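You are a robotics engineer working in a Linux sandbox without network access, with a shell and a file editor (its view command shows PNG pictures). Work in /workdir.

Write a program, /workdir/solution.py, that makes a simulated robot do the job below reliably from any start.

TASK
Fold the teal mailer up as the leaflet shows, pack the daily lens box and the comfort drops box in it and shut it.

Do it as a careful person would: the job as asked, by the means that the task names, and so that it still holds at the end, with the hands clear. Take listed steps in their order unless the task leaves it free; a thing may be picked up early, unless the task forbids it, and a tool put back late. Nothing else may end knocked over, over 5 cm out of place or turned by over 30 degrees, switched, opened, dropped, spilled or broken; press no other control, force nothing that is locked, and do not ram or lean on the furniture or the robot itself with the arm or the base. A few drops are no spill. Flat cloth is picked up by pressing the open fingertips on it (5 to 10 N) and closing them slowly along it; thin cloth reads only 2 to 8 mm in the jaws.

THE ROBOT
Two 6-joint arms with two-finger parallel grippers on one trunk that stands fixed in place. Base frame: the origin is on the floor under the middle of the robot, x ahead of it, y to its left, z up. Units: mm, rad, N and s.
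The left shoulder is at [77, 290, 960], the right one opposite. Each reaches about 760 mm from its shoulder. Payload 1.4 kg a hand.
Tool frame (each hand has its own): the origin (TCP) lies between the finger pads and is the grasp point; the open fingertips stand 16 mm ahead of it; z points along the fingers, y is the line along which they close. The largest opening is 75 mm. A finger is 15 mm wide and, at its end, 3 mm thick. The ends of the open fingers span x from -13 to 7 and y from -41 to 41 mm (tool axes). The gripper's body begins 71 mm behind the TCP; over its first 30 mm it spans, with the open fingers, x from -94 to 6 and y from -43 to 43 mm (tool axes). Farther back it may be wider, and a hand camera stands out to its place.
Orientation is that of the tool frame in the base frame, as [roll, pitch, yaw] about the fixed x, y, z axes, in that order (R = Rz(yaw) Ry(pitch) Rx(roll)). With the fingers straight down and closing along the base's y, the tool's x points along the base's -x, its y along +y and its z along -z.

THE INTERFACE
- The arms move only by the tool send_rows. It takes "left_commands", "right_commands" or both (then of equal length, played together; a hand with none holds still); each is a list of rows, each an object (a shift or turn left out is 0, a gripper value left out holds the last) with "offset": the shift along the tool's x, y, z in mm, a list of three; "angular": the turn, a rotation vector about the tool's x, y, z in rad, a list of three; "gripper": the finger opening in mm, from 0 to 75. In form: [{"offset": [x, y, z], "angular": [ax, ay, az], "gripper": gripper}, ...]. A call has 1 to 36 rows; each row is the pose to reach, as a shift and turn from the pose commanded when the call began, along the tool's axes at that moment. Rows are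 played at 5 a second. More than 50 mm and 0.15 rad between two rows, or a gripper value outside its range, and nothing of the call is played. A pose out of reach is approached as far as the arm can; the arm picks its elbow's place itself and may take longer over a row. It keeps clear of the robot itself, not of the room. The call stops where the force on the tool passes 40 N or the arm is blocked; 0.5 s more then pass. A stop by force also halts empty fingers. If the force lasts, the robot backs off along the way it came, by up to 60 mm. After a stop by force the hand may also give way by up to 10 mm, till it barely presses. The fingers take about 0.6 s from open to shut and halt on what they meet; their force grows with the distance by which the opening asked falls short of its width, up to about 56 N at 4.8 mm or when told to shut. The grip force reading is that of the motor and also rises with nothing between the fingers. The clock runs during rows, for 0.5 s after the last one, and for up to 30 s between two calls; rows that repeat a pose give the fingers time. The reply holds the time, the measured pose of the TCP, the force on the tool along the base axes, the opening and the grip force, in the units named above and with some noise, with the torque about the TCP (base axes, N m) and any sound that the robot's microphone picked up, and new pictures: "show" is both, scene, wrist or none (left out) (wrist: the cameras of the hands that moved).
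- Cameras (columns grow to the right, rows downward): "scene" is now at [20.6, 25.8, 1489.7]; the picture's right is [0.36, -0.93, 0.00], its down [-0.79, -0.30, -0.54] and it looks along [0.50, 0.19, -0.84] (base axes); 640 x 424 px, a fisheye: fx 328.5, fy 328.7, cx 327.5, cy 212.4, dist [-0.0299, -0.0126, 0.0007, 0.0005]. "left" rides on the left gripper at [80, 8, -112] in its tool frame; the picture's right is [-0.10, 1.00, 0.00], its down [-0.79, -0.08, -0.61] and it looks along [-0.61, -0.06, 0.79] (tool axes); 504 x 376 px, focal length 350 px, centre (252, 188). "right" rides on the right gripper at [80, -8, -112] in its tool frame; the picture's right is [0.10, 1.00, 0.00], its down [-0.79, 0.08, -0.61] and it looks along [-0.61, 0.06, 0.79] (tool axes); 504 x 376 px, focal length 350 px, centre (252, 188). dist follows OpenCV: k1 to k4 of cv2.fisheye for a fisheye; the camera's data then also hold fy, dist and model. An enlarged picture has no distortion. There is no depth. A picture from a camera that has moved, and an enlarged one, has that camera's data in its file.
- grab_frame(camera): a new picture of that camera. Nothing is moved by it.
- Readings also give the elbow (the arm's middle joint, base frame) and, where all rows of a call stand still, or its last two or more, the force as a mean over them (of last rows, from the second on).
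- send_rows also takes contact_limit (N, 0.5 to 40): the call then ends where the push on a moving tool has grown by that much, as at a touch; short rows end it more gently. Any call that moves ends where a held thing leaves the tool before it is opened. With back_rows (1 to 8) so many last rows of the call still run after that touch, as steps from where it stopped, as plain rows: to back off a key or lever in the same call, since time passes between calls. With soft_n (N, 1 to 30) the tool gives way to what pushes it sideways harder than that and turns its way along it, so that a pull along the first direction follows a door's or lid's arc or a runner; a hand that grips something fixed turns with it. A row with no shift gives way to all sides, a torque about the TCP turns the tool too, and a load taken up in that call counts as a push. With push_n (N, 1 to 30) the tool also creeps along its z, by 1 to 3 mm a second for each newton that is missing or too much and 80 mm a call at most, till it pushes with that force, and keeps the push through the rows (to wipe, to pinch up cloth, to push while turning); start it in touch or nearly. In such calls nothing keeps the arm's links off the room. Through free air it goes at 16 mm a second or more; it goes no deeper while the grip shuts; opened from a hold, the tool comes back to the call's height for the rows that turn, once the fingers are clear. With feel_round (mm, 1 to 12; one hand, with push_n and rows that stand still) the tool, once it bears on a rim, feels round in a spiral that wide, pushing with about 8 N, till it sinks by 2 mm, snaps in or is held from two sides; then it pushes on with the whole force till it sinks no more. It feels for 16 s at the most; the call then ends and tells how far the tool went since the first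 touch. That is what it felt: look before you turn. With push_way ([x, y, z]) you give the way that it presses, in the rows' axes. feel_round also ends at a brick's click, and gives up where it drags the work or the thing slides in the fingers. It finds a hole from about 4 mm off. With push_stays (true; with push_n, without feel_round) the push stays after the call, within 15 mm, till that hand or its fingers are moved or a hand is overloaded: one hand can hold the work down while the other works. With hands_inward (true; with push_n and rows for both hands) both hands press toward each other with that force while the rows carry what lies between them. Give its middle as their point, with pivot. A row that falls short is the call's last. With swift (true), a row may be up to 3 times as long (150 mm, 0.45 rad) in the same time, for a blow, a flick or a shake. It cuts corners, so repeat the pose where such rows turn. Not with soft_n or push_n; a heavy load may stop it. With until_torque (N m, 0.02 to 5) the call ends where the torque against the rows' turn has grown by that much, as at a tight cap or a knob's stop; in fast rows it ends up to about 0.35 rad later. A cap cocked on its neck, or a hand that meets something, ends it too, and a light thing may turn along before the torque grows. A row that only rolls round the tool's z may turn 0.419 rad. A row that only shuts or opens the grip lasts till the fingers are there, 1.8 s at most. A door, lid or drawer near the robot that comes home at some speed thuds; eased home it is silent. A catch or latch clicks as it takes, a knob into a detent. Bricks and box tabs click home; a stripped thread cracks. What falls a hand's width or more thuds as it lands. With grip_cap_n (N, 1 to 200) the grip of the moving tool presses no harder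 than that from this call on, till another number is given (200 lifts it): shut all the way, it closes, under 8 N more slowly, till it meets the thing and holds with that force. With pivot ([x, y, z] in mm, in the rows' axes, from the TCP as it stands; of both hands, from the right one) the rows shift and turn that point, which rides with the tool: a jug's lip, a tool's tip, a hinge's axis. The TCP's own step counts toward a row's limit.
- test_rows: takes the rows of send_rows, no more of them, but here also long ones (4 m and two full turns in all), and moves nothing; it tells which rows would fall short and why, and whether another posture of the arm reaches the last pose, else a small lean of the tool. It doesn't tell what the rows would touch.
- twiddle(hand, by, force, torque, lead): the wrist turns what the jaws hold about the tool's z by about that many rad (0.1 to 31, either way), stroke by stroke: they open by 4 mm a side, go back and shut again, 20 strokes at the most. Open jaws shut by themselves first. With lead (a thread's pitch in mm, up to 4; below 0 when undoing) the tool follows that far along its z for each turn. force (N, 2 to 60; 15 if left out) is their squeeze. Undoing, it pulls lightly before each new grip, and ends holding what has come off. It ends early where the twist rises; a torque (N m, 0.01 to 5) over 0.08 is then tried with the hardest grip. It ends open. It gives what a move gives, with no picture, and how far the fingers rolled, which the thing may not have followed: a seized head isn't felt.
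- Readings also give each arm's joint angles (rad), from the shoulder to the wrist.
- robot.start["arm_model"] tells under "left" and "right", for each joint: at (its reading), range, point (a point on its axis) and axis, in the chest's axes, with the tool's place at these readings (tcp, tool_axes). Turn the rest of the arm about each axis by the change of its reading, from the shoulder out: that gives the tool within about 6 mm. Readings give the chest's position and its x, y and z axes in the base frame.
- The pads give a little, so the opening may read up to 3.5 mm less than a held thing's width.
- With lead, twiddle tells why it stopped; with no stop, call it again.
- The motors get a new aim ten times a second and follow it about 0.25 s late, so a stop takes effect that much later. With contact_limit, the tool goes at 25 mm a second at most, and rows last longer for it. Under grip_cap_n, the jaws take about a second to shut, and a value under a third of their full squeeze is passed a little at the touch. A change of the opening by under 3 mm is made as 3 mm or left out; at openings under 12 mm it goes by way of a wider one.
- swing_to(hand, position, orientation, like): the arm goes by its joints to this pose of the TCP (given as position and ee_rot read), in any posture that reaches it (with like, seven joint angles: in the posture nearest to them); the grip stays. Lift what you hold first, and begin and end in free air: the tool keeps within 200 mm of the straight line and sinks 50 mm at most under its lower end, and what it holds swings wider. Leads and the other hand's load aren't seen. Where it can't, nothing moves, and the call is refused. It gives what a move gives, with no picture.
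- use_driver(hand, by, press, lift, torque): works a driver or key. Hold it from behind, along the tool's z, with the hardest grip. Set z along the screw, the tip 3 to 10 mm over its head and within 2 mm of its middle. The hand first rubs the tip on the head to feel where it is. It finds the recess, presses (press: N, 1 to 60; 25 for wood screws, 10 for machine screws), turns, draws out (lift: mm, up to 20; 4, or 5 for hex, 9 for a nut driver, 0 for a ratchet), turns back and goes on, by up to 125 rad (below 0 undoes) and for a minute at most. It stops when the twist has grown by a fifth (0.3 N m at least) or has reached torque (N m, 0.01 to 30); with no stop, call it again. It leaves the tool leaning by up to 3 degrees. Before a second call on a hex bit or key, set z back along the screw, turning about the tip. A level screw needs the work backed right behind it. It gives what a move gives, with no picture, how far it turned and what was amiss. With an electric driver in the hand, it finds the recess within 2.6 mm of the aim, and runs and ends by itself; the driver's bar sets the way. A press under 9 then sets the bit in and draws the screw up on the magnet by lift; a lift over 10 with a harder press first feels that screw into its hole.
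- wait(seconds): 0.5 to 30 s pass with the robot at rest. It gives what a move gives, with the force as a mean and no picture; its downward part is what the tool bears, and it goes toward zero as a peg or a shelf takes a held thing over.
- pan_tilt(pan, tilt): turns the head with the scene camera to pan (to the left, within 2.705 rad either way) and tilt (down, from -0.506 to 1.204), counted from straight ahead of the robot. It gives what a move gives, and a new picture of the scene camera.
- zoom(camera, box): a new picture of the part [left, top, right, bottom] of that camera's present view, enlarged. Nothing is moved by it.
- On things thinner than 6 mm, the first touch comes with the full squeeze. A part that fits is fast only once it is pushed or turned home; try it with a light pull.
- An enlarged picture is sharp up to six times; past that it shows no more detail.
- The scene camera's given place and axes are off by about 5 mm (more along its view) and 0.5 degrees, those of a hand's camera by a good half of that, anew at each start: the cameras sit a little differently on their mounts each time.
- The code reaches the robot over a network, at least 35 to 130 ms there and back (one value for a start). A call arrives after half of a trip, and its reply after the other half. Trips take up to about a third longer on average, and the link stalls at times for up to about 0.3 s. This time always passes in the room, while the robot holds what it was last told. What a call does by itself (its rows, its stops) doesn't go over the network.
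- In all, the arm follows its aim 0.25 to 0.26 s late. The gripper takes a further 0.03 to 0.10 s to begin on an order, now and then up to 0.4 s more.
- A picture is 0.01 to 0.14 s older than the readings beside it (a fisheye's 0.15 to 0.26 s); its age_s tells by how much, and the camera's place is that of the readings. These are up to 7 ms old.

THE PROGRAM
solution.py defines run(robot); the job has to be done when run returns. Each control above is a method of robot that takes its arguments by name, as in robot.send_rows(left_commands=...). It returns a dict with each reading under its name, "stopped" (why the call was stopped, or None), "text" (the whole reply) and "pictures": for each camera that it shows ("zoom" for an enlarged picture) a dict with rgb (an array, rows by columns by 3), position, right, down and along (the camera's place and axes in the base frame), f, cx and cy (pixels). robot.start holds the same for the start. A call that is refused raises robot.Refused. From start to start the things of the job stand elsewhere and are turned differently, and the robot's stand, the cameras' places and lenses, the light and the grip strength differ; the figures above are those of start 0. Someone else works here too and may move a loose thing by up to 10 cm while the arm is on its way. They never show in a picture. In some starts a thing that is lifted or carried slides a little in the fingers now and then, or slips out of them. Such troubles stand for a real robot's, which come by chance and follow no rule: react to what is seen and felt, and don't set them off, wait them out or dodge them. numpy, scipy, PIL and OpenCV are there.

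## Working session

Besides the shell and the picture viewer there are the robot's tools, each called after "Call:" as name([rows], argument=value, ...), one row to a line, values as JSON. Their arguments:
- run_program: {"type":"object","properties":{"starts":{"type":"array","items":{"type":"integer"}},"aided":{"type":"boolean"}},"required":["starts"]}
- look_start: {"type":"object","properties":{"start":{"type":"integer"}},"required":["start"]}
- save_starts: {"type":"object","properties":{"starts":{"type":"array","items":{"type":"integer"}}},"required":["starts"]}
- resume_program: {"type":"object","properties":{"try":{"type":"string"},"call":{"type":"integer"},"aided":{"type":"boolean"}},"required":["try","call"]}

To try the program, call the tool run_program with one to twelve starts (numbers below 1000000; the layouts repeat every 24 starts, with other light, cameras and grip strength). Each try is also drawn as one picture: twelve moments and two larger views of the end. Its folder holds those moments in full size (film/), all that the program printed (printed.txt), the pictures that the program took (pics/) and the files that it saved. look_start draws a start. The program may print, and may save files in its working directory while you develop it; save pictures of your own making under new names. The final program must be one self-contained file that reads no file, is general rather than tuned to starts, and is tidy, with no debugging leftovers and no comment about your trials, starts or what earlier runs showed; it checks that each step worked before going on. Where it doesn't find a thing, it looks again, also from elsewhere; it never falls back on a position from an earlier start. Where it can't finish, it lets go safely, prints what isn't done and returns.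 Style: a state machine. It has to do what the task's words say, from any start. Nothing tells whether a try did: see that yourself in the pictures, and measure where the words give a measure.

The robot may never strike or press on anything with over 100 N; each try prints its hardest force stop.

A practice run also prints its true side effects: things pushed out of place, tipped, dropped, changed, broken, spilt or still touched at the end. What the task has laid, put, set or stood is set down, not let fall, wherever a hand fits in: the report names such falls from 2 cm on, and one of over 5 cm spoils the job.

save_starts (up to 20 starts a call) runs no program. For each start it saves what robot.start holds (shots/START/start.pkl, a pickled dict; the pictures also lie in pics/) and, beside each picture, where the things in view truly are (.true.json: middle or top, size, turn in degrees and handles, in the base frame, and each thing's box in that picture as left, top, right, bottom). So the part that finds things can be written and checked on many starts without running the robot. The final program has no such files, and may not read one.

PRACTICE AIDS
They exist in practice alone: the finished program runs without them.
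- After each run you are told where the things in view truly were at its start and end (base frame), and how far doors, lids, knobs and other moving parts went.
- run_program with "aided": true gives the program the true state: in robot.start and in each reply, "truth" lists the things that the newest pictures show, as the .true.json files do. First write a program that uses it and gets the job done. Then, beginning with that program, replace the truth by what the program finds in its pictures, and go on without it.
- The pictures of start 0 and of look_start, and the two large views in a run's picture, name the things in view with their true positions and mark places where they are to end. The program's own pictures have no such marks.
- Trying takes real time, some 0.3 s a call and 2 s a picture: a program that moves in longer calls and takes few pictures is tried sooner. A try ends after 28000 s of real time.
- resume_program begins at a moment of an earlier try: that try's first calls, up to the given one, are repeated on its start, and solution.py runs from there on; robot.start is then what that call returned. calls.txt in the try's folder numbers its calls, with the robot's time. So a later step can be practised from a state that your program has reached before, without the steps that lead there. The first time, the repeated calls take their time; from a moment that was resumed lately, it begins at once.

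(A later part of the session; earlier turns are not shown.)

```bash
cd /workdir; ls; ls src dev; wc -l src/*.py dev/aid.py; cat src/00_head.py src/10_arm.py
```

```text
__pycache__
dev
pics
runs
shots
solution.py
src
start0
dev:
aid.py
at.py
cal0.pkl
cl.py
core.py
e1.py
e10.py
e2.py
e3.py
e4.py
e5.py
e6.py
e7.py
e8.py
e9.py
exp_common.py
geo.py
kin.py
lib0.py
mk.sh
mock.py
sh.py
t10.py
t11.py
t12.py
t13.py
t14.py
t15.py
t16.py
t2.py
t20.py
t21.py
t22.py
t3.py
t4.py
t5.py
t6.py
t7.py
t8.py
t9.py
t_kin.py
v1.py
v2.py
v3.py
vis0.py
work.py

src:
00_head.py
10_arm.py
20_blank.py
30_rig.py
60_job.py
   94 src/00_head.py
  108 src/10_arm.py
   69 src/20_blank.py
  276 src/30_rig.py
  354 src/60_job.py
   85 dev/aid.py
  986 total
"""Folds the teal mailer, packs the lens box and the drops box in it and shuts it.

Units are mm, N and s; the angles of creases and of leaning tools are in degrees.
The mailer's own frame has its origin on the table under the middle of its base,
u toward the lid, v to the left and z up.
"""
from collections import namedtuple

import cv2
import numpy as np
from scipy.optimize import least_squares
from scipy.spatial.transform import Rotation

X, Y, Z = np.eye(3)
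MIRROR = np.diag([1.0, -1.0, 1.0])
TABLE = 740.0


class Trouble(Exception):
    """A step could not be carried out as planned."""


# ---------------------------------------------------------------- geometry

def unit(v):
    return np.asarray(v, float) / np.linalg.norm(v)


def cross(a, b):
    return np.array([a[1] * b[2] - a[2] * b[1], a[2] * b[0] - a[0] * b[2], a[0] * b[1] - a[1] * b[0]])


def sind(degrees):
    return np.sin(np.radians(degrees))


def cosd(degrees):
    return np.cos(np.radians(degrees))


def rotation(vector):
    return cv2.Rodrigues(np.asarray(vector, float))[0]


def rotation_vector(matrix):
    return Rotation.from_matrix(matrix).as_rotvec()


def turn(axis, degrees):
    return rotation(np.asarray(axis, float) * np.radians(degrees))


def pointing(fingers, closing):
    """Tool axes with the fingers along one direction, closing as nearly as can be along another."""
    z = unit(fingers)
    y = unit(closing - z * (z @ closing))
    return np.column_stack([cross(y, z), y, z])


def leaning(toward, tilt, camera):
    """Tool axes for fingers that point down, tilted toward one bearing, with the camera at another."""
    return turn([sind(toward), -cosd(toward), 0], tilt) @ turn(Z, camera) @ np.diag([1.0, -1.0, -1.0])


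class Pose(namedtuple('Pose', 'p R')):
    """A place and its axes."""

    def at(self, *point):
        return self.p + self.R @ np.ravel(point)

    def map(self, points):
        return self.p + points @ self.R.T

    def local(self, points):
        return (points - self.p) @ self.R

    def then(self, other):
        return Pose(self.at(other.p), self.R @ other.R)

    def shifted(self, by):
        return Pose(self.p + by, self.R)

    def toward(self, other, share):
        swing = rotation_vector(self.R.T @ other.R)
        return Pose(self.p + share * (other.p - self.p), self.R @ rotation(share * swing))

    def gap(self, other):
        """Distance in mm and angle in rad to another pose."""
        return np.linalg.norm(other.p - self.p), np.linalg.norm(rotation_vector(self.R.T @ other.R))

    def mirrored(self, side):
        return self if side > 0 else Pose(MIRROR @ self.p, MIRROR @ self.R @ MIRROR)


# ---------------------------------------------------------------- arms

JOINT_LOW = np.array([-2.583, -1.535, 0.3, -1.535, 0.035, -2.059])
JOINT_HIGH = np.array([3.019, 2.059, 3.054, 1.535, 3.106, 2.059])
ARM_BASE = np.array([60.0, -300.0, 960.0])
UPPER_ARM, FOREARM, FOREARM_BEND, WRIST_LINK = 264.0, 252.24, 0.2402, 74.0
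WRIST_IN_TOOL = np.array([-44.0, 0.0, -166.3])
STIFFNESS = np.array([300.0, 300.0, 300.0, 14.0, 10.0, 10.0])       # N m per rad
FRICTION_LAG = np.array([1.0, 4.5, 2.5, 10.0, 11.0, 10.0]) / 1000   # rad
GEAR_SAG = np.array([0.0, -0.6, -2.0, -8.0, -5.0, 0.0]) / 1000      # rad per N m of weight borne
LINK_WEIGHTS = np.array([6.9, 11.8, 9.5, 3.9, 5.9])
TIP = np.array([1.5, 0.0, 16.0])

# Capsules round the hand (link 0), wrist (1) and forearm (2): link, two ends, radius.
CAPSULES = np.array([
    (0, -5, 0, 5, -70, 0, -58, 8), (0, -5, 28, -85, -80, 28, -85, 17), (0, -5, -28, -85, -80, -28, -85, 17),
    (0, -44, 0, -100, -44, 0, -160, 34), (0, -20, -4, -122, 85, -8, -120, 8), (0, 86, -8, -120, 88, -8, -120, 17),
    (1, 0, 0, 0, -55, 0, 0, 41), (1, -30, 0, -20, 0, 0, -74, 39), (1, 0, -15, -74, 0, 15, -74, 41),
    (2, 0, 0, 0, 0, 0, -200, 43)], float)
FINGER_BALLS = np.array([(1.5, 1, 13, 5), (-2, 2, 2, 8), (-5, 3, -12, 11), (-3, 5, -30, 11), (-24, 5, -30, 12),
                         (-3, 8, -52, 12), (-28, 8, -52, 13), (-55, 8, -52, 13)], float)


def right_arm(q):
    """Shoulder, elbow, both wrist joints, tool pose and the joints' axes of the right arm."""
    out = np.array([np.cos(q[0]), np.sin(q[0]), 0.0])
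    across = cross(Z, out)
    upper, fore, link = (out * np.sin(a) + Z * np.cos(a) for a in (q[1], q[1] + q[2] - FOREARM_BEND, q[1:4].sum()))
    points = ARM_BASE + np.cumsum([20 * out, UPPER_ARM * upper, FOREARM * fore, WRIST_LINK * link], axis=0)
    normal = cross(across, link)
    z = np.cos(q[4]) * across + np.sin(q[4]) * link
    x = np.cos(q[5]) * normal + np.sin(q[5]) * cross(z, normal)
    axes = np.column_stack([x, cross(z, x), z])
    return points, Pose(points[3] - axes @ WRIST_IN_TOOL, axes), np.array([Z, across, across, across, normal, z])


def forward(side, q):
    return right_arm(q)[1].mirrored(-side)


def inverse(side, pose):
    """Joint angles for a tool pose, or None where it is out of reach."""
    pose = pose.mirrored(-side)
    wrist = pose.at(WRIST_IN_TOOL) - ARM_BASE
    bearing = np.arctan2(wrist[1], wrist[0])
    out = np.array([np.cos(bearing), np.sin(bearing), 0.0])
    across, z = cross(Z, out), pose.R[:, 2]
    link = unit(z - (z @ across) * across)
    normal = cross(across, link)
    joint = wrist - WRIST_LINK * link - 20 * out
    fold = (joint @ joint - UPPER_ARM ** 2 - FOREARM ** 2) / (2 * UPPER_ARM * FOREARM)
    if abs(fold) > 1:
        return None
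    shoulder = np.arctan2(joint @ out, joint[2]) - np.arctan2(FOREARM * np.sqrt(1 - fold ** 2), UPPER_ARM + FOREARM * fold)
    elbow = np.arccos(fold) + FOREARM_BEND
    pitch = (np.arctan2(link @ out, link[2]) - shoulder - elbow + np.pi) % (2 * np.pi) - np.pi
    q = np.array([bearing, shoulder, elbow, pitch, np.arccos(np.clip(z @ across, -1, 1)),
                  np.arctan2(-pose.R[:, 1] @ normal, pose.R[:, 0] @ normal)])
    return q if (q > JOINT_LOW).all() and (q < JOINT_HIGH).all() else None


def joint_torques(q, forces):
    """Torques in N m that right-arm forces [(last joint, point, force), ...] put on the joints."""
    points, _, axes = right_arm(q)
    origins = np.array([ARM_BASE, *points, points[3]])
    torques = np.zeros(6)
    for last, point, force in forces:
        torques[:last] += (np.cross(point - origins, force) * axes).sum(1)[:last] / 1000
    return torques


def sag(q):
    """How far the links hang beyond what the motors read."""
    points, tool, _ = right_arm(q)
    places = [*points, tool.at(-40, 0, -90)]
    return -GEAR_SAG * joint_torques(q, [(min(i + 1, 5), p, -Z * w) for i, (p, w) in enumerate(zip(places, LINK_WEIGHTS))])


def arm_balls(side, q, grip):
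    """Centres and radii of balls that cover fingers, hand, wrist and forearm."""
    points, tool, axes = right_arm(q)
    links = [tool]
    for a, b in ((points[2], points[3]), (points[1], points[2])):
        links.append(Pose(b, pointing(b - a, axes[1])))
    share = np.linspace(0, 1, 6)[:, None]
    centres = [links[int(c[0])].map(c[1:4] * (1 - share) + c[4:7] * share) for c in CAPSULES]
    for finger in (1, -1):
        centres.append(tool.map((FINGER_BALLS[:, :3] + Y * grip / 2) * [1, finger, 1]))
    radii = np.concatenate([np.repeat(CAPSULES[:, 7], 6), FINGER_BALLS[:, 3], FINGER_BALLS[:, 3]])
    return np.vstack(centres) * [1, -side, 1], radii


def tip_corner(axes, way, grip=0.0):
    """The corner of the fingertips that lies farthest along a direction, in tool axes."""
    corners = np.array([(x, y * (grip / 2 + 2.5), 16.0) for x in (-4, 7) for y in (1, -1)])
    return corners[np.argmax(corners @ axes.T @ way)]


def placing(point, axes, tool_point=TIP):
    """The tool pose with these axes that has one of its points at the given place."""
    return Pose(point - axes @ np.asarray(tool_point, float), axes)


def touching(point, axes, way, grip=0.0):
    """The tool pose whose foremost fingertip corner along a direction is at the given place."""
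    return placing(point, axes, tip_corner(axes, way, grip))
```

```bash
cd /workdir; cat src/20_blank.py src/30_rig.py
```

```text
# ---------------------------------------------------------------- the mailer

CARD = 3.0
Panel = namedtuple('Panel', 'parent pivot axis outline')


def arc(u, v, radius, start, end):
    return [(u + radius * cosd(a), v + radius * sind(a)) for a in np.linspace(start, end, 6)]


def oblong(u0, u1, v0, v1):
    return [(u0, v0), (u1, v0), (u1, v1), (u0, v1)]


def die_cut():
    """The panels of the flat blank, parents first. A crease's angle grows as its panel folds up."""
    tuck = [(219.5, -72), *arc(255.5, -52, 20, -90, 0), *arc(255.5, 52, 20, 0, 90), (219.5, 72)]
    front = [(-54, -85), (-54, 85), (-116, 85), *arc(-116, 0, 11, 90, -90), (-116, -85)]
    ear = np.array([(56.5, 85), (114.5, 85), (113, 110), (98, 134), (60, 134), (56.5, 130)])
    inner = [(-51, 158.4), (51, 158.4), (47.5, 217.5), (38, 217.5), (37, 220.5), (18, 220.5), (17, 217.5),
             (-17, 217.5), (-18, 220.5), (-37, 220.5), (-38, 217.5), (-47.5, 217.5)]
    wing = [(118, 76.5), (212, 76.5), (194, 130), (161, 130), (140, 116), (129, 106), (123, 97), (120, 88)]
    panels = {'base': (None, (0, 0), Z, oblong(-54, 54, -88, 88)),
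              'front': ('base', (-54, 0), Y, front),
              'back': ('base', (54, 0), -Y, oblong(54, 117.5, -85, 85)),
              'lid': ('back', (117.5, 0), -Y, oblong(117.5, 219.5, -76.5, 76.5)),
              'tuck': ('lid', (219.5, 0), -Y, tuck)}
    for side in (1, -1):
        for name, parent, v, outline in (('front ear', 'front', 85, ear * [-1, 1]), ('back ear', 'back', 85, ear),
                                         ('outer', 'base', 88, oblong(-54.5, 54.5, 88, 151.4)),
                                         ('top', ('outer', side), 151.4, oblong(-51, 51, 151.4, 158.4)),
                                         ('inner', ('top', side), 158.4, inner), ('wing', 'lid', 76.5, wing)):
            panels[name, side] = (parent, (0, side * v), side * X, np.array(outline) * [1, side])
    return {name: Panel(parent, np.array([*pivot, CARD / 2]), axis, np.array(outline, float))
            for name, (parent, pivot, axis, outline) in panels.items()}


PANELS = die_cut()


class Mailer:
    """Where the mailer is and how far each crease is folded."""

    def __init__(self, pose, angles=None):
        self.pose = pose
        self.angles = {name: 0.0 for name in PANELS if name != 'base'}
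        self.angles.update(angles or {})

    def folded(self, angles):
        return Mailer(self.pose, {**self.angles, **angles})

    def frames(self):
        """For each panel, the pose that takes places on the flat blank to where they are now."""
        frames = {'base': self.pose}
        for name, angle in self.angles.items():
            panel = PANELS[name]
            axes = turn(panel.axis, angle)
            frames[name] = frames[panel.parent].then(Pose(panel.pivot - axes @ panel.pivot, axes))
        return frames

    def blocks(self):
        """The panels as blocks: the pose of the middle and the half sizes."""
        blocks = []
        for name, frame in self.frames().items():
            low, high = PANELS[name].outline.min(0), PANELS[name].outline.max(0)
            blocks.append((Pose(frame.at(*(low + high) / 2, CARD / 2), frame.R), [*(high - low) / 2, CARD / 2]))
        return blocks


# ---------------------------------------------------------------- moving the hands

ROW_SHIFT, ROW_TURN, ROWS_A_CALL = 45.0, 0.14, 36
PARKED = placing(np.array([300.0, 400.0, 930.0]), leaning(0, 0, 200))
MOUNTING_PLATE = (Pose(np.array([40.0, 0.0, 880.0]), np.eye(3)), [112.0, 405.0, 13.0])

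NO_PUSH = np.zeros(3)

# A place on a hand's way: the tool's true pose, the opening, and the force that the fingertips are to exert there.
Way = namedtuple('Way', 'pose grip push', defaults=(None, NO_PUSH))


class Hand:
    """One arm: what it reads, what it was told, and how far both are from where it truly is."""

    def __init__(self, name, side):
        self.name, self.side = name, side
        self.offsets = np.zeros(6)      # true joint angles less the readings, without the sag
        self.mount = np.zeros(6)        # shift and turn of the hand's camera from its given place
        self.trim = np.zeros(6)         # what has to be added to the joints' aims where the hand is now
        self.slack = np.zeros(6)        # the way, -1 to 1, in which each joint's friction was last taken up
        self.reading = self.command = self.aim = self.grip = self.width = self.force = None

    def read(self, reply):
        self.reading = Pose(np.array(reply[self.name + '_position'], float),
                            Rotation.from_euler('xyz', reply[self.name + '_ee_rot']).as_matrix())
        self.width = reply[self.name + '_width']
        self.force = np.array(reply[self.name + '_contact_force'], float)

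    def joints(self, pose):
        q = inverse(self.side, pose)
        if q is None:
            raise Trouble(f'a pose is out of the {self.name} arm\'s reach')
        return q

    def torques(self, q, push):
        """What the joints bear while the fingertips exert a force."""
        return joint_torques(q, [(6, right_arm(q)[1].at(TIP), push * [1, -self.side, 1])])

    def pose(self):
        """Where the tool truly is."""
        q = self.joints(self.reading)
        flex = 0 if self.aim is None else GEAR_SAG * self.torques(q, self.aim.push)
        return forward(self.side, q + self.offsets + sag(q) + flex)

    def lag(self):
        """From where the fingertips are to where they should be."""
        return self.aim.pose.at(TIP) - self.pose().at(TIP)

    def compliance(self):
        """The fingertips' give in mm per N."""
        q = self.joints(self.aim.pose)
        levers = np.array([self.torques(q, way) for way in (X, Y, Z)])
        return 1000 * levers * (1 / STIFFNESS - GEAR_SAG) @ levers.T

    def wanted(self, way):
        """The joint aims that would hold the tool at this place on its way, but for friction."""
        q = self.joints(way.pose)
        return q - self.offsets - sag(q) + self.torques(q, way.push) * (1 / STIFFNESS - GEAR_SAG)

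    def order(self, way):
        """The pose to command so that the tool truly comes to this place on its way."""
        wanted = self.wanted(way)
        self.slack = np.clip(self.slack + (wanted - self.wanted(self.aim)) / FRICTION_LAG, -1, 1)
        self.aim = way
        return forward(self.side, wanted + self.trim + self.slack * FRICTION_LAG)

    def forget(self):
        """Take the hand's aim to be where it is, as after a stop."""
        self.aim = None
        self.command, self.aim, self.trim, self.slack = self.reading, Way(self.pose()), np.zeros(6), np.zeros(6)


def rows_between(a, b, pace):
    distance, angle = a.gap(b)
    return max(1, int(np.ceil(max(distance / pace, angle / ROW_TURN))))


class Rig:
    """Moves the hands in true coordinates."""

    def __init__(self, robot):
        self.robot = robot
        self.left, self.right = Hand('left', 1), Hand('right', -1)
        self.hands = {1: self.left, -1: self.right}
        self.clicks = 0
        self.take(robot.start)
        for hand in self.hands.values():
            hand.forget()
            hand.grip = hand.width

    def take(self, reply):
        self.reply = reply
        self.clicks += sum(line.count('click') for line in reply['text'].splitlines() if line.startswith('heard'))
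        for hand in self.hands.values():
            hand.read(reply)
        return reply

    def play(self, rows, **options):
        """Sends rows {hand: [(commanded pose, opening), ...]}. Returns False if they were stopped."""
        for first in range(0, len(next(iter(rows.values()))), ROWS_A_CALL):
            call = {}
            for hand, poses in rows.items():
                call[hand.name + '_commands'] = [
                    {'offset': hand.command.local(pose.p).tolist(), 'gripper': float(grip),
                     'angular': rotation_vector(hand.command.R.T @ pose.R).tolist()}
                    for pose, grip in poses[first:first + ROWS_A_CALL]]
            verdict = self.robot.test_rows(**call)['text']
            if 'fall short' in verdict:
                for hand in rows:
                    hand.aim = Way(hand.pose())
                raise Trouble('a move would fall short: ' + verdict[:300])
            reply = self.take(self.robot.send_rows(**call, **options))
            for hand, poses in rows.items():
                hand.command, hand.grip = poses[first:first + ROWS_A_CALL][-1]
            if reply['stopped']:
                for hand in self.hands.values():
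                    hand.forget()
                return False
        return True

    def follow(self, paths, pace=ROW_SHIFT, hold=0, **options):
        """Takes hands along {hand: [Way, ...]} in step, at most pace mm a row, then holds for some rows."""
        for hand, path in paths.items():
            for way in path:
                hand.joints(way.pose)
        rows = {hand: [(hand.command, hand.grip)] for hand in paths}
        for i in range(max(map(len, paths.values()))):
            ways = {hand: path[min(i, len(path) - 1)] for hand, path in paths.items()}
            starts = {hand: hand.aim for hand in paths}
            count = max(rows_between(starts[hand].pose, way.pose, pace) for hand, way in ways.items())
            for share in np.arange(1, count + 1) / count:
                orders = {hand: hand.order(blend(starts[hand], way, share)) for hand, way in ways.items()}
                parts = max(rows_between(rows[hand][-1][0], order, ROW_SHIFT + 4) for hand, order in orders.items())
                for hand, order in orders.items():
                    last, grip = rows[hand][-1]
                    grip = grip if ways[hand].grip is None else ways[hand].grip
                    rows[hand] += [(last.toward(order, (k + 1) / parts), grip) for k in range(parts)]
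        return self.play({hand: poses[1:] + poses[-1:] * hold for hand, poses in rows.items()}, **options)

    def go(self, paths, **options):
        """As follow, but carries on where card only slid between the fingers; any other stop is trouble."""
        resting = {hand: [hand.aim] for hand in self.hands.values()}
        for _ in range(6):
            if self.follow(paths, **options):
                return
            if 'left the tool' not in self.reply['stopped']:
                break
            paths = {**resting, **{hand: remainder(path, hand.aim.pose) for hand, path in paths.items()}}
        raise Trouble('a move was stopped: ' + self.reply['stopped'])

    def move(self, hand, pose, grip=None, push=NO_PUSH, **options):
        self.go({hand: [Way(pose, grip, push)]}, **options)

    def strive(self, hand, path, limit, stride=2):
        """Takes a hand along a path against a load, pushing the harder the more it lags, up to a limit in N."""
        extra = np.zeros(3)
        for first in range(0, len(path) + 2 * stride, stride):
            if first >= len(path) and np.linalg.norm(hand.lag()) < 1.5:
                break
            ways = path[min(first, len(path) - 1):first + stride]
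            self.go({hand: [way._replace(push=capped(way.push + extra, limit)) for way in ways]})
            extra = hand.aim.push - ways[-1].push + 0.7 * np.linalg.solve(hand.compliance() + 0.8 * np.eye(3), hand.lag())

    def ease(self, hand, path, **options):
        """Takes a hand along a path while its push fades away."""
        shares = np.clip(np.linspace(1, -0.4, len(path)), 0, 1)
        self.go({hand: [way._replace(push=hand.aim.push * share) for way, share in zip(path, shares)]}, **options)

    def set_grip(self, hand, grip, **options):
        self.go({hand: [hand.aim._replace(grip=grip)]}, hold=2, **options)

    def settle(self, *hands, tolerance=0.8):
        """Takes out what the soft joints leave between the aim of free hands and their readings."""
        for _ in range(3):
            off = [hand for hand in hands if np.linalg.norm(hand.lag()) > tolerance]
            if not off:
                return
            for hand in off:
                error = hand.joints(hand.aim.pose) - hand.joints(hand.pose())
                slack = np.clip(hand.slack + 2 * error / FRICTION_LAG * (error * hand.slack < 0), -1, 1)
                hand.trim, hand.slack = np.clip(hand.trim + 0.8 * error, -0.03, 0.03), slack
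            self.go({hand: [hand.aim] for hand in off}, hold=1)

    def anchor(self, hand):
        """Commands the present aim of a free hand outright, so that the rows that follow start from a known pose."""
        hand.trim = np.zeros(6)
        order = hand.order(hand.aim)
        self.take(self.robot.swing_to(
            hand=hand.name, position=order.p.tolist(), orientation=Rotation.from_matrix(order.R).as_euler('xyz').tolist(),
            like=np.insert(hand.joints(order), 2, 0.0).tolist()))
        hand.command = order

    def wait(self, seconds):
        self.take(self.robot.wait(seconds=seconds))

    def clearance(self, hand, blocks):
        """A function that gives the room round the arm at given joint angles."""
        other = self.hands[-hand.side]
        other_centres, other_radii = arm_balls(other.side, other.joints(other.aim.pose), other.grip)
        blocks = [*blocks, MOUNTING_PLATE]
        middles, axes = np.array([b[0].p for b in blocks]), np.array([b[0].R for b in blocks])
        halves = np.array([b[1] for b in blocks])

        def room(q, grip):
            centres, radii = arm_balls(hand.side, q, grip)
            beyond = np.maximum(np.abs((centres - middles[:, None]) @ axes) - halves[:, None], 0)
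            apart = np.linalg.norm(centres[:, None] - other_centres, axis=2) - other_radii
            return (np.minimum.reduce([np.linalg.norm(beyond, axis=2).min(0), apart.min(1), centres[:, 2] - TABLE]) - radii).min()
        return room

    def travel(self, hand, pose, blocks, grip=None):
        """Takes a hand to a pose by its joints, on a way that keeps clear of the blocks and the other arm."""
        grip = hand.grip if grip is None else grip
        route = plan_route(hand.side, hand.joints(hand.aim.pose), hand.joints(pose),
                           lambda q, room=self.clearance(hand, blocks): room(q, grip))
        if abs(grip - hand.grip) > 1 and grip < hand.grip:
            self.set_grip(hand, grip)
        hand.trim = np.zeros(6)
        self.go({hand: [Way(forward(hand.side, q), grip) for q in route]})


def capped(vector, limit):
    return vector * limit / max(np.linalg.norm(vector), limit)


def remainder(path, pose):
    """What is left of a path from its nearest place to a pose."""
    return path[np.argmin([np.dot(pose.gap(way.pose), [1, 100]) for way in path]):]


def blend(a, b, share):
    return Way(a.pose.toward(b.pose, share), b.grip, a.push + share * (b.push - a.push))


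def joint_steps(side, a, b, shift, angle):
    """Joint angles from a (left out) to b, so close that the tool moves by no more than shift and angle between them."""
    poses = [forward(side, a + (b - a) * share) for share in np.linspace(0, 1, 5)]
    steps = np.max([p.gap(q) for p, q in zip(poses, poses[1:])], axis=0) / [shift, angle]
    count = max(1, int(np.ceil(4 * steps.max())))
    return [a + (b - a) * (k + 1) / count for k in range(count)]


def plan_route(side, start, goal, room, margin=22.0):
    """Joint angles from start to goal, straight or by way of one or two postures, that leave room round the arm."""
    ends = [(forward(side, q), min(room(q), margin) - 2) for q in (start, goal)]

    def free(a, b):
        steps = joint_steps(side, a, b, 12, 0.07)
        for q in steps[len(steps) // 2::-4] + steps[::-1]:
            pose = forward(side, q)
            needed = min(near + 0.15 * np.dot(pose.gap(end), [1, 100]) for end, near in ends)
            if room(q) < min(margin, needed):
                return False
        return True

    def vias():
        yield []
        random = np.random.default_rng(0)
        for spread in np.repeat(np.linspace(0.3, 1.6, 14), 30):
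            posts = []
            for share in ([random.uniform(0.1, 0.9)] if random.random() < 0.5 else [0.1, 0.9]):
                pose = forward(side, start + share * (goal - start))
                shift = (random.normal(size=3) * 60 + [0, 40 * side, 70]) * spread
                posts.append(inverse(side, Pose(pose.p + shift, rotation(random.normal(size=3) * 0.2 * spread) @ pose.R)))
            if all(q is not None and (q > JOINT_LOW + 0.08).all() and (q < JOINT_HIGH - 0.08).all() and room(q) > margin
                   for q in posts):
                yield posts

    for posts in vias():
        legs = list(zip([start, *posts], [*posts, goal]))
        if all(free(a, b) for a, b in legs):
            return [q for a, b in legs for q in joint_steps(side, a, b, ROW_SHIFT - 6, ROW_TURN - 0.025)]
    raise Trouble('no free way for the arm')
```

```bash
cd /workdir; cat src/60_job.py
```

```text
# ---------------------------------------------------------------- the job

OVERHANG = 28.0     # how far the flat front wall is to stand out over the table's edge
DRAG_GAIN = 1.12    # dragged card lags behind the fingertips

# How the left hand leans (toward, tilt, camera) while it pushes an ear to 0, 40, 80, 115 and 150 degrees.
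EAR_LEANS = {'back': ([-100, -88, -55, -38, -18], [57, 55, 55, 56, 54], [163, 178, 200, 205, 190]),
             'front': ([-76, -76, -88, -92, -94], [50, 50, 48, 48, 47], [72, 64, 72, 87, 95])}


def back_way(angle):
    """Along the back wall from its crease, and square to its inner face, in the mailer's frame."""
    return X * cosd(angle) + Z * sind(angle), Z * cosd(angle) - X * sind(angle)


def front_way(angle):
    """Along the front wall from its crease, and square to its inner face, in the mailer's frame."""
    return Z * sind(angle) - X * cosd(angle), Z * cosd(angle) + X * sind(angle)


def outer_face(name, angles, u, v):
    """Where a place on a panel's outer face is in the mailer's frame at these angles, and which way is inward there."""
    frame = Mailer(Pose(np.zeros(3), np.eye(3)), angles).frames()[name]
    return frame.at(u, v, 0), frame.R[:, 2]


def steps(start, end, step):
    return np.linspace(start, end, int(np.ceil(abs(end - start) / step)) + 1)


class Job:
    def __init__(self, robot):
        self.rig = Rig(robot)
        self.left, self.right = self.rig.left, self.rig.right
        self.mailer = self.edge = None
        self.around = []

    # ------------------------------------------------------------ moves that many steps share

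    def placed(self, pose, side=1):
        """A pose given in the mailer's frame for its left half, taken to that side in the room."""
        return self.mailer.pose.then(pose.mirrored(side))

    def on_side(self, way, side):
        return Way(self.placed(way.pose, side), way.grip, self.way(way.push * [1, side, 1]))

    def way(self, *direction):
        return self.mailer.pose.R @ np.ravel(direction)

    def travel(self, hand, pose, grip=None):
        self.rig.travel(hand, pose, self.mailer.blocks() + self.around, grip)

    def park(self, *hands):
        for hand in hands or (self.left, self.right):
            self.travel(hand, PARKED.mirrored(hand.side))
            self.rig.anchor(hand)

    def hover(self, hand, pose, grip, height=22):
        """Brings a hand straight over a pose."""
        self.travel(hand, pose.shifted(Z * height), grip)

    def press(self, poses, newtons):
        """Sets hovering hands {hand: pose} down and presses."""
        self.rig.go({hand: [Way(pose.shifted(Z * 5))] for hand, pose in poses.items()}, pace=12)
        self.rig.settle(*poses, tolerance=1.5)
        self.rig.go({hand: [Way(pose), Way(pose, push=-Z * newtons / 2), Way(pose, push=-Z * newtons)]
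                     for hand, pose in poses.items()}, pace=4, hold=1)

    def lift(self, *hands, by=Z * 22):
        self.rig.go({hand: [Way(hand.aim.pose), Way(hand.aim.pose.shifted(by))] for hand in hands}, pace=15)

    def hold_down(self, hand, pose, grip, newtons):
        self.hover(hand, pose, grip)
        self.press({hand: pose}, newtons)

    # ------------------------------------------------------------ placing the blank

    def drag(self, goal):
        """Slides the blank toward a pose with a fingertip on each side wall."""
        spots = {hand: placing(np.array([0, 120, CARD]), leaning(0, 0, 180)) for hand in (self.left, self.right)}
        poses = {hand: self.placed(spot, hand.side) for hand, spot in spots.items()}
        for hand, pose in poses.items():
            self.hover(hand, pose, 0)
        self.press(poses, 8)
        stages = [self.mailer.pose.toward(goal, share) for share in np.linspace(0, DRAG_GAIN, 5)[1:]]
        pull = 3 * unit(goal.p - self.mailer.pose.p) - Z * 8
        self.rig.go({hand: [Way(stage.then(spot.mirrored(hand.side)), push=pull) for stage in stages]
                     for hand, spot in spots.items()}, pace=8, hold=1)
        self.lift(*spots)
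        self.mailer = Mailer(goal, self.mailer.angles)

    def bring_to_edge(self):
        goal = self.edge.shifted(self.edge.R[:, 0] * (116 - OVERHANG))
        for _ in range(5):
            self.look()
            off, skew = goal.local(self.mailer.pose.p), goal.gap(self.mailer.pose)[1]
            if abs(off[0]) < 2.5 and abs(off[1]) < 10 and skew < 0.03:
                return
            self.drag(goal)
        raise Trouble('the blank would not come to the table\'s edge')

    # ------------------------------------------------------------ back wall

    def under_lid(self, angle):
        """The left hand with its lower finger under the lid, which lies in line with the back wall."""
        along, inward = back_way(angle)
        axes, grip = pointing([0.18, -1, -0.3], -inward), np.interp(angle, [45, 105], [75, 30])
        return Way(self.placed(placing([54, 54, CARD / 2] + 120 * along - inward * CARD / 2, axes, (7, grip / 2, 16))), grip)

    def raise_back_wall(self):
        """Tips the blank over the table's edge to get a finger under the lid, then swings lid and back wall up."""
        rig, left, right = self.rig, self.left, self.right
        tipper = self.placed(touching(np.array([-109, 25, CARD]), leaning(-90, 11, 90), -Z), -1)
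        under = self.under_lid(7).pose
        outside = under.shifted(self.way(-18, 100, 6))
        self.hover(left, outside, 75, 30)
        self.hover(right, tipper, 0)
        rig.move(right, tipper.shifted(Z * 4), pace=10)
        rig.settle(right)
        rig.move(right, tipper.shifted(-Z * 4), push=-Z * 3, pace=2, hold=1)
        self.note('tipped')
        rig.go({left: [Way(outside), Way(under)]}, pace=20)
        self.note('under')
        self.lift(right, by=Z * 28)
        self.look()
        self.hold_down(right, self.placed(touching(np.array([-12, 8, CARD]), leaning(-25, 36, 72), -Z), -1), 0, 15)
        self.note('pressed')
        rig.go({left: [self.under_lid(angle) for angle in steps(7, 105, 5)]}, hold=3)
        self.note('rolled')
        rig.go({left: [self.under_lid(angle) for angle in steps(105, 36, 5)]})
        self.note('back')
        rig.move(left, left.aim.pose.shifted(self.way(-18, 110, 25)))
        self.lift(right, by=self.way(-15, 0, 20))
        self.mailer = self.mailer.folded({'back': 48})
        self.park()

    def behind_lid(self, angle):
        along, inward = back_way(angle)
        reach, tilt = np.interp(angle, [45, 100, 122, 146], [115, 140, 130, 52]), np.interp(angle, [115, 146], [62, 40])
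        return self.placed(touching([54, 52, CARD / 2] + reach * along - inward * CARD / 2, leaning(-88, tilt, -178), inward))

    def crease_back_wall(self):
        """Folds the back wall far over, so that it springs back to about upright."""
        rig, left, right = self.rig, self.left, self.right
        self.hold_down(right, self.placed(placing(np.array([0, 185, CARD]), leaning(-100, 29, -100)), -1), 75, 16)
        start = self.mailer.angles['back'] - 18
        self.travel(left, self.behind_lid(start).shifted(self.way(0, 100, 0)), 0)
        rig.move(left, self.behind_lid(start), pace=25)
        self.note('behind')
        rig.go({left: [Way(self.behind_lid(angle)) for angle in [*steps(start, 122, 5), *steps(124, 146, 2)]]})
        self.note('146')
        rig.strive(left, [Way(self.behind_lid(angle), push=-Z * 8) for angle in steps(146, 156, 3)], 22)
        self.note('over')
        rig.wait(8)
        rig.ease(left, [Way(self.behind_lid(angle)) for angle in steps(156, 146, 3)])
        rig.go({left: [Way(self.behind_lid(angle)) for angle in [*steps(144, 124, 3), *steps(122, 72, 5)]]})
        self.note('sprung')
        rig.move(left, left.aim.pose.shifted(self.way(10, 100, 30)))
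        self.lift(right)
        self.mailer = self.mailer.folded({'back': 90})
        self.park()

    # ------------------------------------------------------------ front wall

    def outside_front(self, angle, push=0.0):
        """The right hand astride the front wall, its near finger against the wall's outer face."""
        tilt, lean, grip, depth = (np.interp(angle, [30, 60, 90, 120, 145], row) for row in (
            [30, 28, 20, 15, 10], [25, 30, 34, 36, 36], [75, 75, 50, 30, 30], [18, 18, 14, 10, 9]))
        along, inward = front_way(angle)
        down = X * sind(tilt) - Z * cosd(tilt)
        axes = pointing(down * cosd(lean) + Y * sind(lean), cross(Y, down))
        rim = [-54, -22, CARD / 2] + 62 * along - inward * CARD / 2
        tip = rim + depth * (down if angle < 90 - tilt else -along)
        return Way(self.placed(placing(tip, axes, (7, grip / 2, 16))), grip, self.way(inward * push))

    def crease_front_wall(self):
        """Hooks the overhanging front wall and folds it far over, so that it springs back to about upright."""
        rig, left, right = self.rig, self.left, self.right
        self.hold_down(left, self.placed(touching(np.array([17, 36, CARD]), leaning(-110, 39, 75), -Z)), 0, 25)
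        hooked = self.outside_front(0).pose
        beside = hooked.shifted(self.way(-14, 0, 2))
        self.hover(right, beside, 75, 35)
        rig.go({right: [Way(beside), Way(hooked)]}, pace=8)
        self.note('hooked')
        rig.go({left: [left.aim._replace(push=self.way(-3, 0, -25))],
                right: [self.outside_front(angle, min(angle / 6, 4)) for angle in steps(0, 50, 5)]})
        rig.strive(right, [self.outside_front(angle, 5) for angle in steps(55, 140, 5)], 13)
        self.note('140')
        rig.strive(right, [self.outside_front(angle)._replace(push=self.way(2, 0, -9)) for angle in steps(143, 164, 3)], 22)
        self.note('over')
        rig.wait(8)
        rig.ease(right, [self.outside_front(angle) for angle in steps(164, 140, 4)])
        rig.go({right: [self.outside_front(angle) for angle in steps(135, 75, 5)]})
        self.note('sprung')
        self.lift(right, by=self.way(-10, -10, 45))
        self.lift(left, by=self.way(0, 25, 25))
        self.mailer = self.mailer.folded({'front': 90})
        self.park()

    # ------------------------------------------------------------ ears

    def behind_ear(self, wall, side, angle, push=0.0):
        """The hand of that side with its fingertips against the outer face of an ear, low down."""
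        axes = leaning(*(np.interp(angle, [0, 40, 80, 115, 150], row) for row in EAR_LEANS[wall]))
        end = 1 if wall == 'back' else -1
        spot, inward = outer_face((wall + ' ear', 1), {(wall + ' ear', 1): max(angle, 0), wall: 87}, 68 * end, 119)
        spot = spot + min(angle, 0) * np.array([-0.75 * end, 0, 0]) - Y * np.interp(angle, [-25, 0], [10, 0])
        return self.on_side(Way(touching(spot, axes, inward), 0, inward * push), side)

    def astride_front(self, side, angle):
        """The hand of that side with the front wall between its fingers."""
        frame = Mailer(Pose(np.zeros(3), np.eye(3)), {'front': angle}).frames()['front']
        return self.placed(frame.then(placing(np.array([-80, 42, CARD / 2]), pointing([cosd(32), -sind(32), 0], Z))), side)

    def pinch_front(self, hand):
        astride = self.astride_front(hand.side, min(self.mailer.angles['front'], 88))
        self.travel(hand, astride.shifted(Z * 58), 36)
        self.rig.move(hand, astride.shifted(Z * 2), pace=15)
        self.rig.settle(hand)
        self.rig.set_grip(hand, 0)

    def bear_down(self, hand):
        """Sets the pinched mailer down with its front wall upright, and presses it on the table."""
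        upright = self.astride_front(hand.side, 87)
        self.rig.go({hand: [Way(upright.shifted(Z * 3)), *(Way(upright, push=-Z * newtons) for newtons in (0, 10, 20))]}, pace=12)
        self.mailer = self.mailer.folded({'front': 87})

    def let_go_front(self, hand):
        self.rig.go({hand: [Way(hand.aim.pose)]})
        self.rig.set_grip(hand, 30)
        self.lift(hand, by=Z * 58)

    def crease_ears(self, side):
        """Folds both ears of a side far in, so that they spring back to about square."""
        rig, worker, holder = self.rig, self.rig.hands[side], self.rig.hands[-side]
        self.pinch_front(holder)
        self.bear_down(holder)
        self.look()
        for wall in ('back', 'front'):
            first = min(self.mailer.angles[wall + ' ear', side], 0) - 25
            start = self.behind_ear(wall, side, first).pose
            self.travel(worker, start.shifted(self.way(0, 25 * side, 12)), 0)
            rig.move(worker, start, pace=15)
            self.note('behind')
            rig.go({worker: [self.behind_ear(wall, side, angle, np.clip(angle / 10, 0, 1.5)) for angle in steps(first, 20, 8)]})
            rig.strive(worker, [self.behind_ear(wall, side, angle, 2) for angle in steps(28, 152, 8)], 7, stride=3)
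            self.note('over')
            rig.wait(6)
            rig.ease(worker, [self.behind_ear(wall, side, angle) for angle in steps(150, 60, 8)])
            self.lift(worker, by=self.way(-8, 25 * side, 25))
            self.mailer = self.mailer.folded({(wall + ' ear', side): 85})
            self.note('sprung')
        self.let_go_front(holder)
        self.park()

    # ------------------------------------------------------------ side walls

    def astride_side(self, side, u, z, lean=43):
        """The hand of that side with the ears or the whole wall of that side between its fingers."""
        return self.placed(placing(np.array([u, 85, z]), pointing([sind(lean), 0, -cosd(lean)], Y), (7, 0, 16)), side)

    def clamp_ears(self, hand):
        """Takes both ears of a side in one grip and draws them down on the base, which sets both walls upright."""
        rig, side = self.rig, hand.side
        swing = 0.45 * max(92 - self.mailer.angles['back'], 0)
        self.travel(hand, self.astride_side(side, -5, 80), 40)
        rig.move(hand, self.astride_side(side, 8 + swing, 26), pace=15)
        rig.settle(hand)
        rig.set_grip(hand, 0, grip_cap_n=12)
        low = self.astride_side(side, 8, CARD)
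        rig.go({hand: [Way(low.shifted(Z * 4), push=-Z * 4), Way(low, push=-Z * 9), Way(low, push=-Z * 14)]}, pace=6, hold=1)
        rig.set_grip(hand, 0, grip_cap_n=200)

    def let_go_ears(self, hand):
        self.rig.go({hand: [Way(hand.aim.pose.shifted(Z * 2))]})
        self.rig.set_grip(hand, 24)
        self.lift(hand, by=self.way(-20, 0, 75))

    def rolling_side(self, side, fold, push=0.0):
        """The hand of that side on a side wall whose three creases are folded by so many degrees in all."""
        inward_lean, forward_lean, u = (np.interp(fold, [20, 50, 90, 120, 200, 250], row) for row in (
            [58, 52, 22, 0, 0, 0], [0, 0, 20, 35, 35, 43], [-30, -30, -22, -14, -12, 12]))
        axes = pointing([np.tan(np.radians(forward_lean)), -np.tan(np.radians(inward_lean)), -1], Y)
        over = max(fold - 90, 0)
        top = min(0.8 * over, 88)
        angles = {('outer', 1): min(fold, 90), ('top', 1): top, ('inner', 1): over - top}
        ramp = 103 - inward_lean
        if fold < ramp:
            rim, inward = outer_face(('inner', 1), angles, u, 218)
            spot = rim - 22 * (Y * cosd(ramp) + Z * sind(ramp))
        else:
            spot, inward = outer_face(('inner', 1), angles, u, np.interp(fold, [50, 100, 150, 195, 245], [196, 196, 180, 180, 203]))
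        grip = np.interp(fold, [115, 165], [0, 44]) if fold < 180 else np.interp(fold, [180, 225, 270], [106, 96, 93]) - spot[1]
        tip = (np.interp(fold, [90, 150], [1.5, 7]), -grip / 2 - np.interp(fold, [150, 210], [2.5, 0]), 16)
        return self.on_side(Way(placing(spot, axes, tip), grip, inward * push), side)

    def get_under_side(self, side, first):
        """Lifts the pinched mailer to get a fingertip under the flat side wall, and sets it down again."""
        rig, worker, holder = self.rig, self.rig.hands[side], self.rig.hands[-side]
        under = self.rolling_side(side, 20).pose
        outside = under.shifted(self.way(0, 40 * side, 8))
        self.hover(worker, outside, 0)
        raised = self.astride_front(-side, 72).shifted(Z * 85) if first else holder.aim.pose.shifted(Z * 50)
        rig.go({holder: [Way(holder.aim.pose), Way(raised)]}, pace=15)
        rig.go({worker: [Way(outside), Way(under)]}, pace=12)
        self.note('under')
        self.bear_down(holder)

    def seat_tabs(self, hand):
        """Squeezes a rolled wall until its tabs are over their slots, then leans the gripper's body on its top."""
        rig, side = self.rig, hand.side
        for z in (14, 12, 10):
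            rig.move(hand, self.astride_side(side, 16, z), 30, pace=4)
            rig.set_grip(hand, 0)
            rig.wait(1)
            self.note('shut')
            if hand.width < 11:
                break
        rig.clicks = 0
        rig.set_grip(hand, 0, grip_cap_n=10)
        rig.go({hand: [Way(self.astride_side(side, 18, 17, 47)), Way(self.astride_side(side, 21, 21, 52))]}, pace=2, hold=1)
        for z in steps(20, 8, 1.2):
            if rig.clicks >= 2 or hand.force[2] > 31:
                break
            rig.move(hand, self.astride_side(side, 21, z, 52), push=-Z * 8, hold=2)
        self.note('pressed')
        rig.move(hand, self.astride_side(side, 21, 20, 52))
        rig.set_grip(hand, 30, grip_cap_n=200)
        return rig.clicks >= 2

    def roll_side_wall(self, side, first):
        """Raises a side wall, rolls its inner half over the ears and squeezes its tabs into their slots."""
        rig, worker, holder = self.rig, self.rig.hands[side], self.rig.hands[-side]
        self.pinch_front(holder)
        self.get_under_side(side, first)
        self.look()
        rig.strive(worker, [self.rolling_side(side, fold, 2) for fold in steps(20, 90, 5)], 6, stride=4)
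        self.note('90')
        rig.strive(worker, [self.rolling_side(side, fold, 5) for fold in steps(96, 180, 7)], 14)
        self.note('180')
        if first:
            self.let_go_front(holder)
            self.look()
            self.clamp_ears(holder)
            self.look()
        rig.strive(worker, [self.rolling_side(side, fold)._replace(push=-Z * 6) for fold in steps(187, 215, 7)], 14)
        self.note('215')
        rig.ease(worker, [self.rolling_side(side, fold) for fold in steps(222, 250, 7)])
        self.note('250')
        print(self.seat_tabs(worker))
        self.lift(worker, by=self.way(-45, 0, 65))
        self.mailer = self.mailer.folded({(name, side): 90 for name in ('outer', 'top', 'inner')})
        (self.let_go_ears if first else self.let_go_front)(holder)
        self.park()
```

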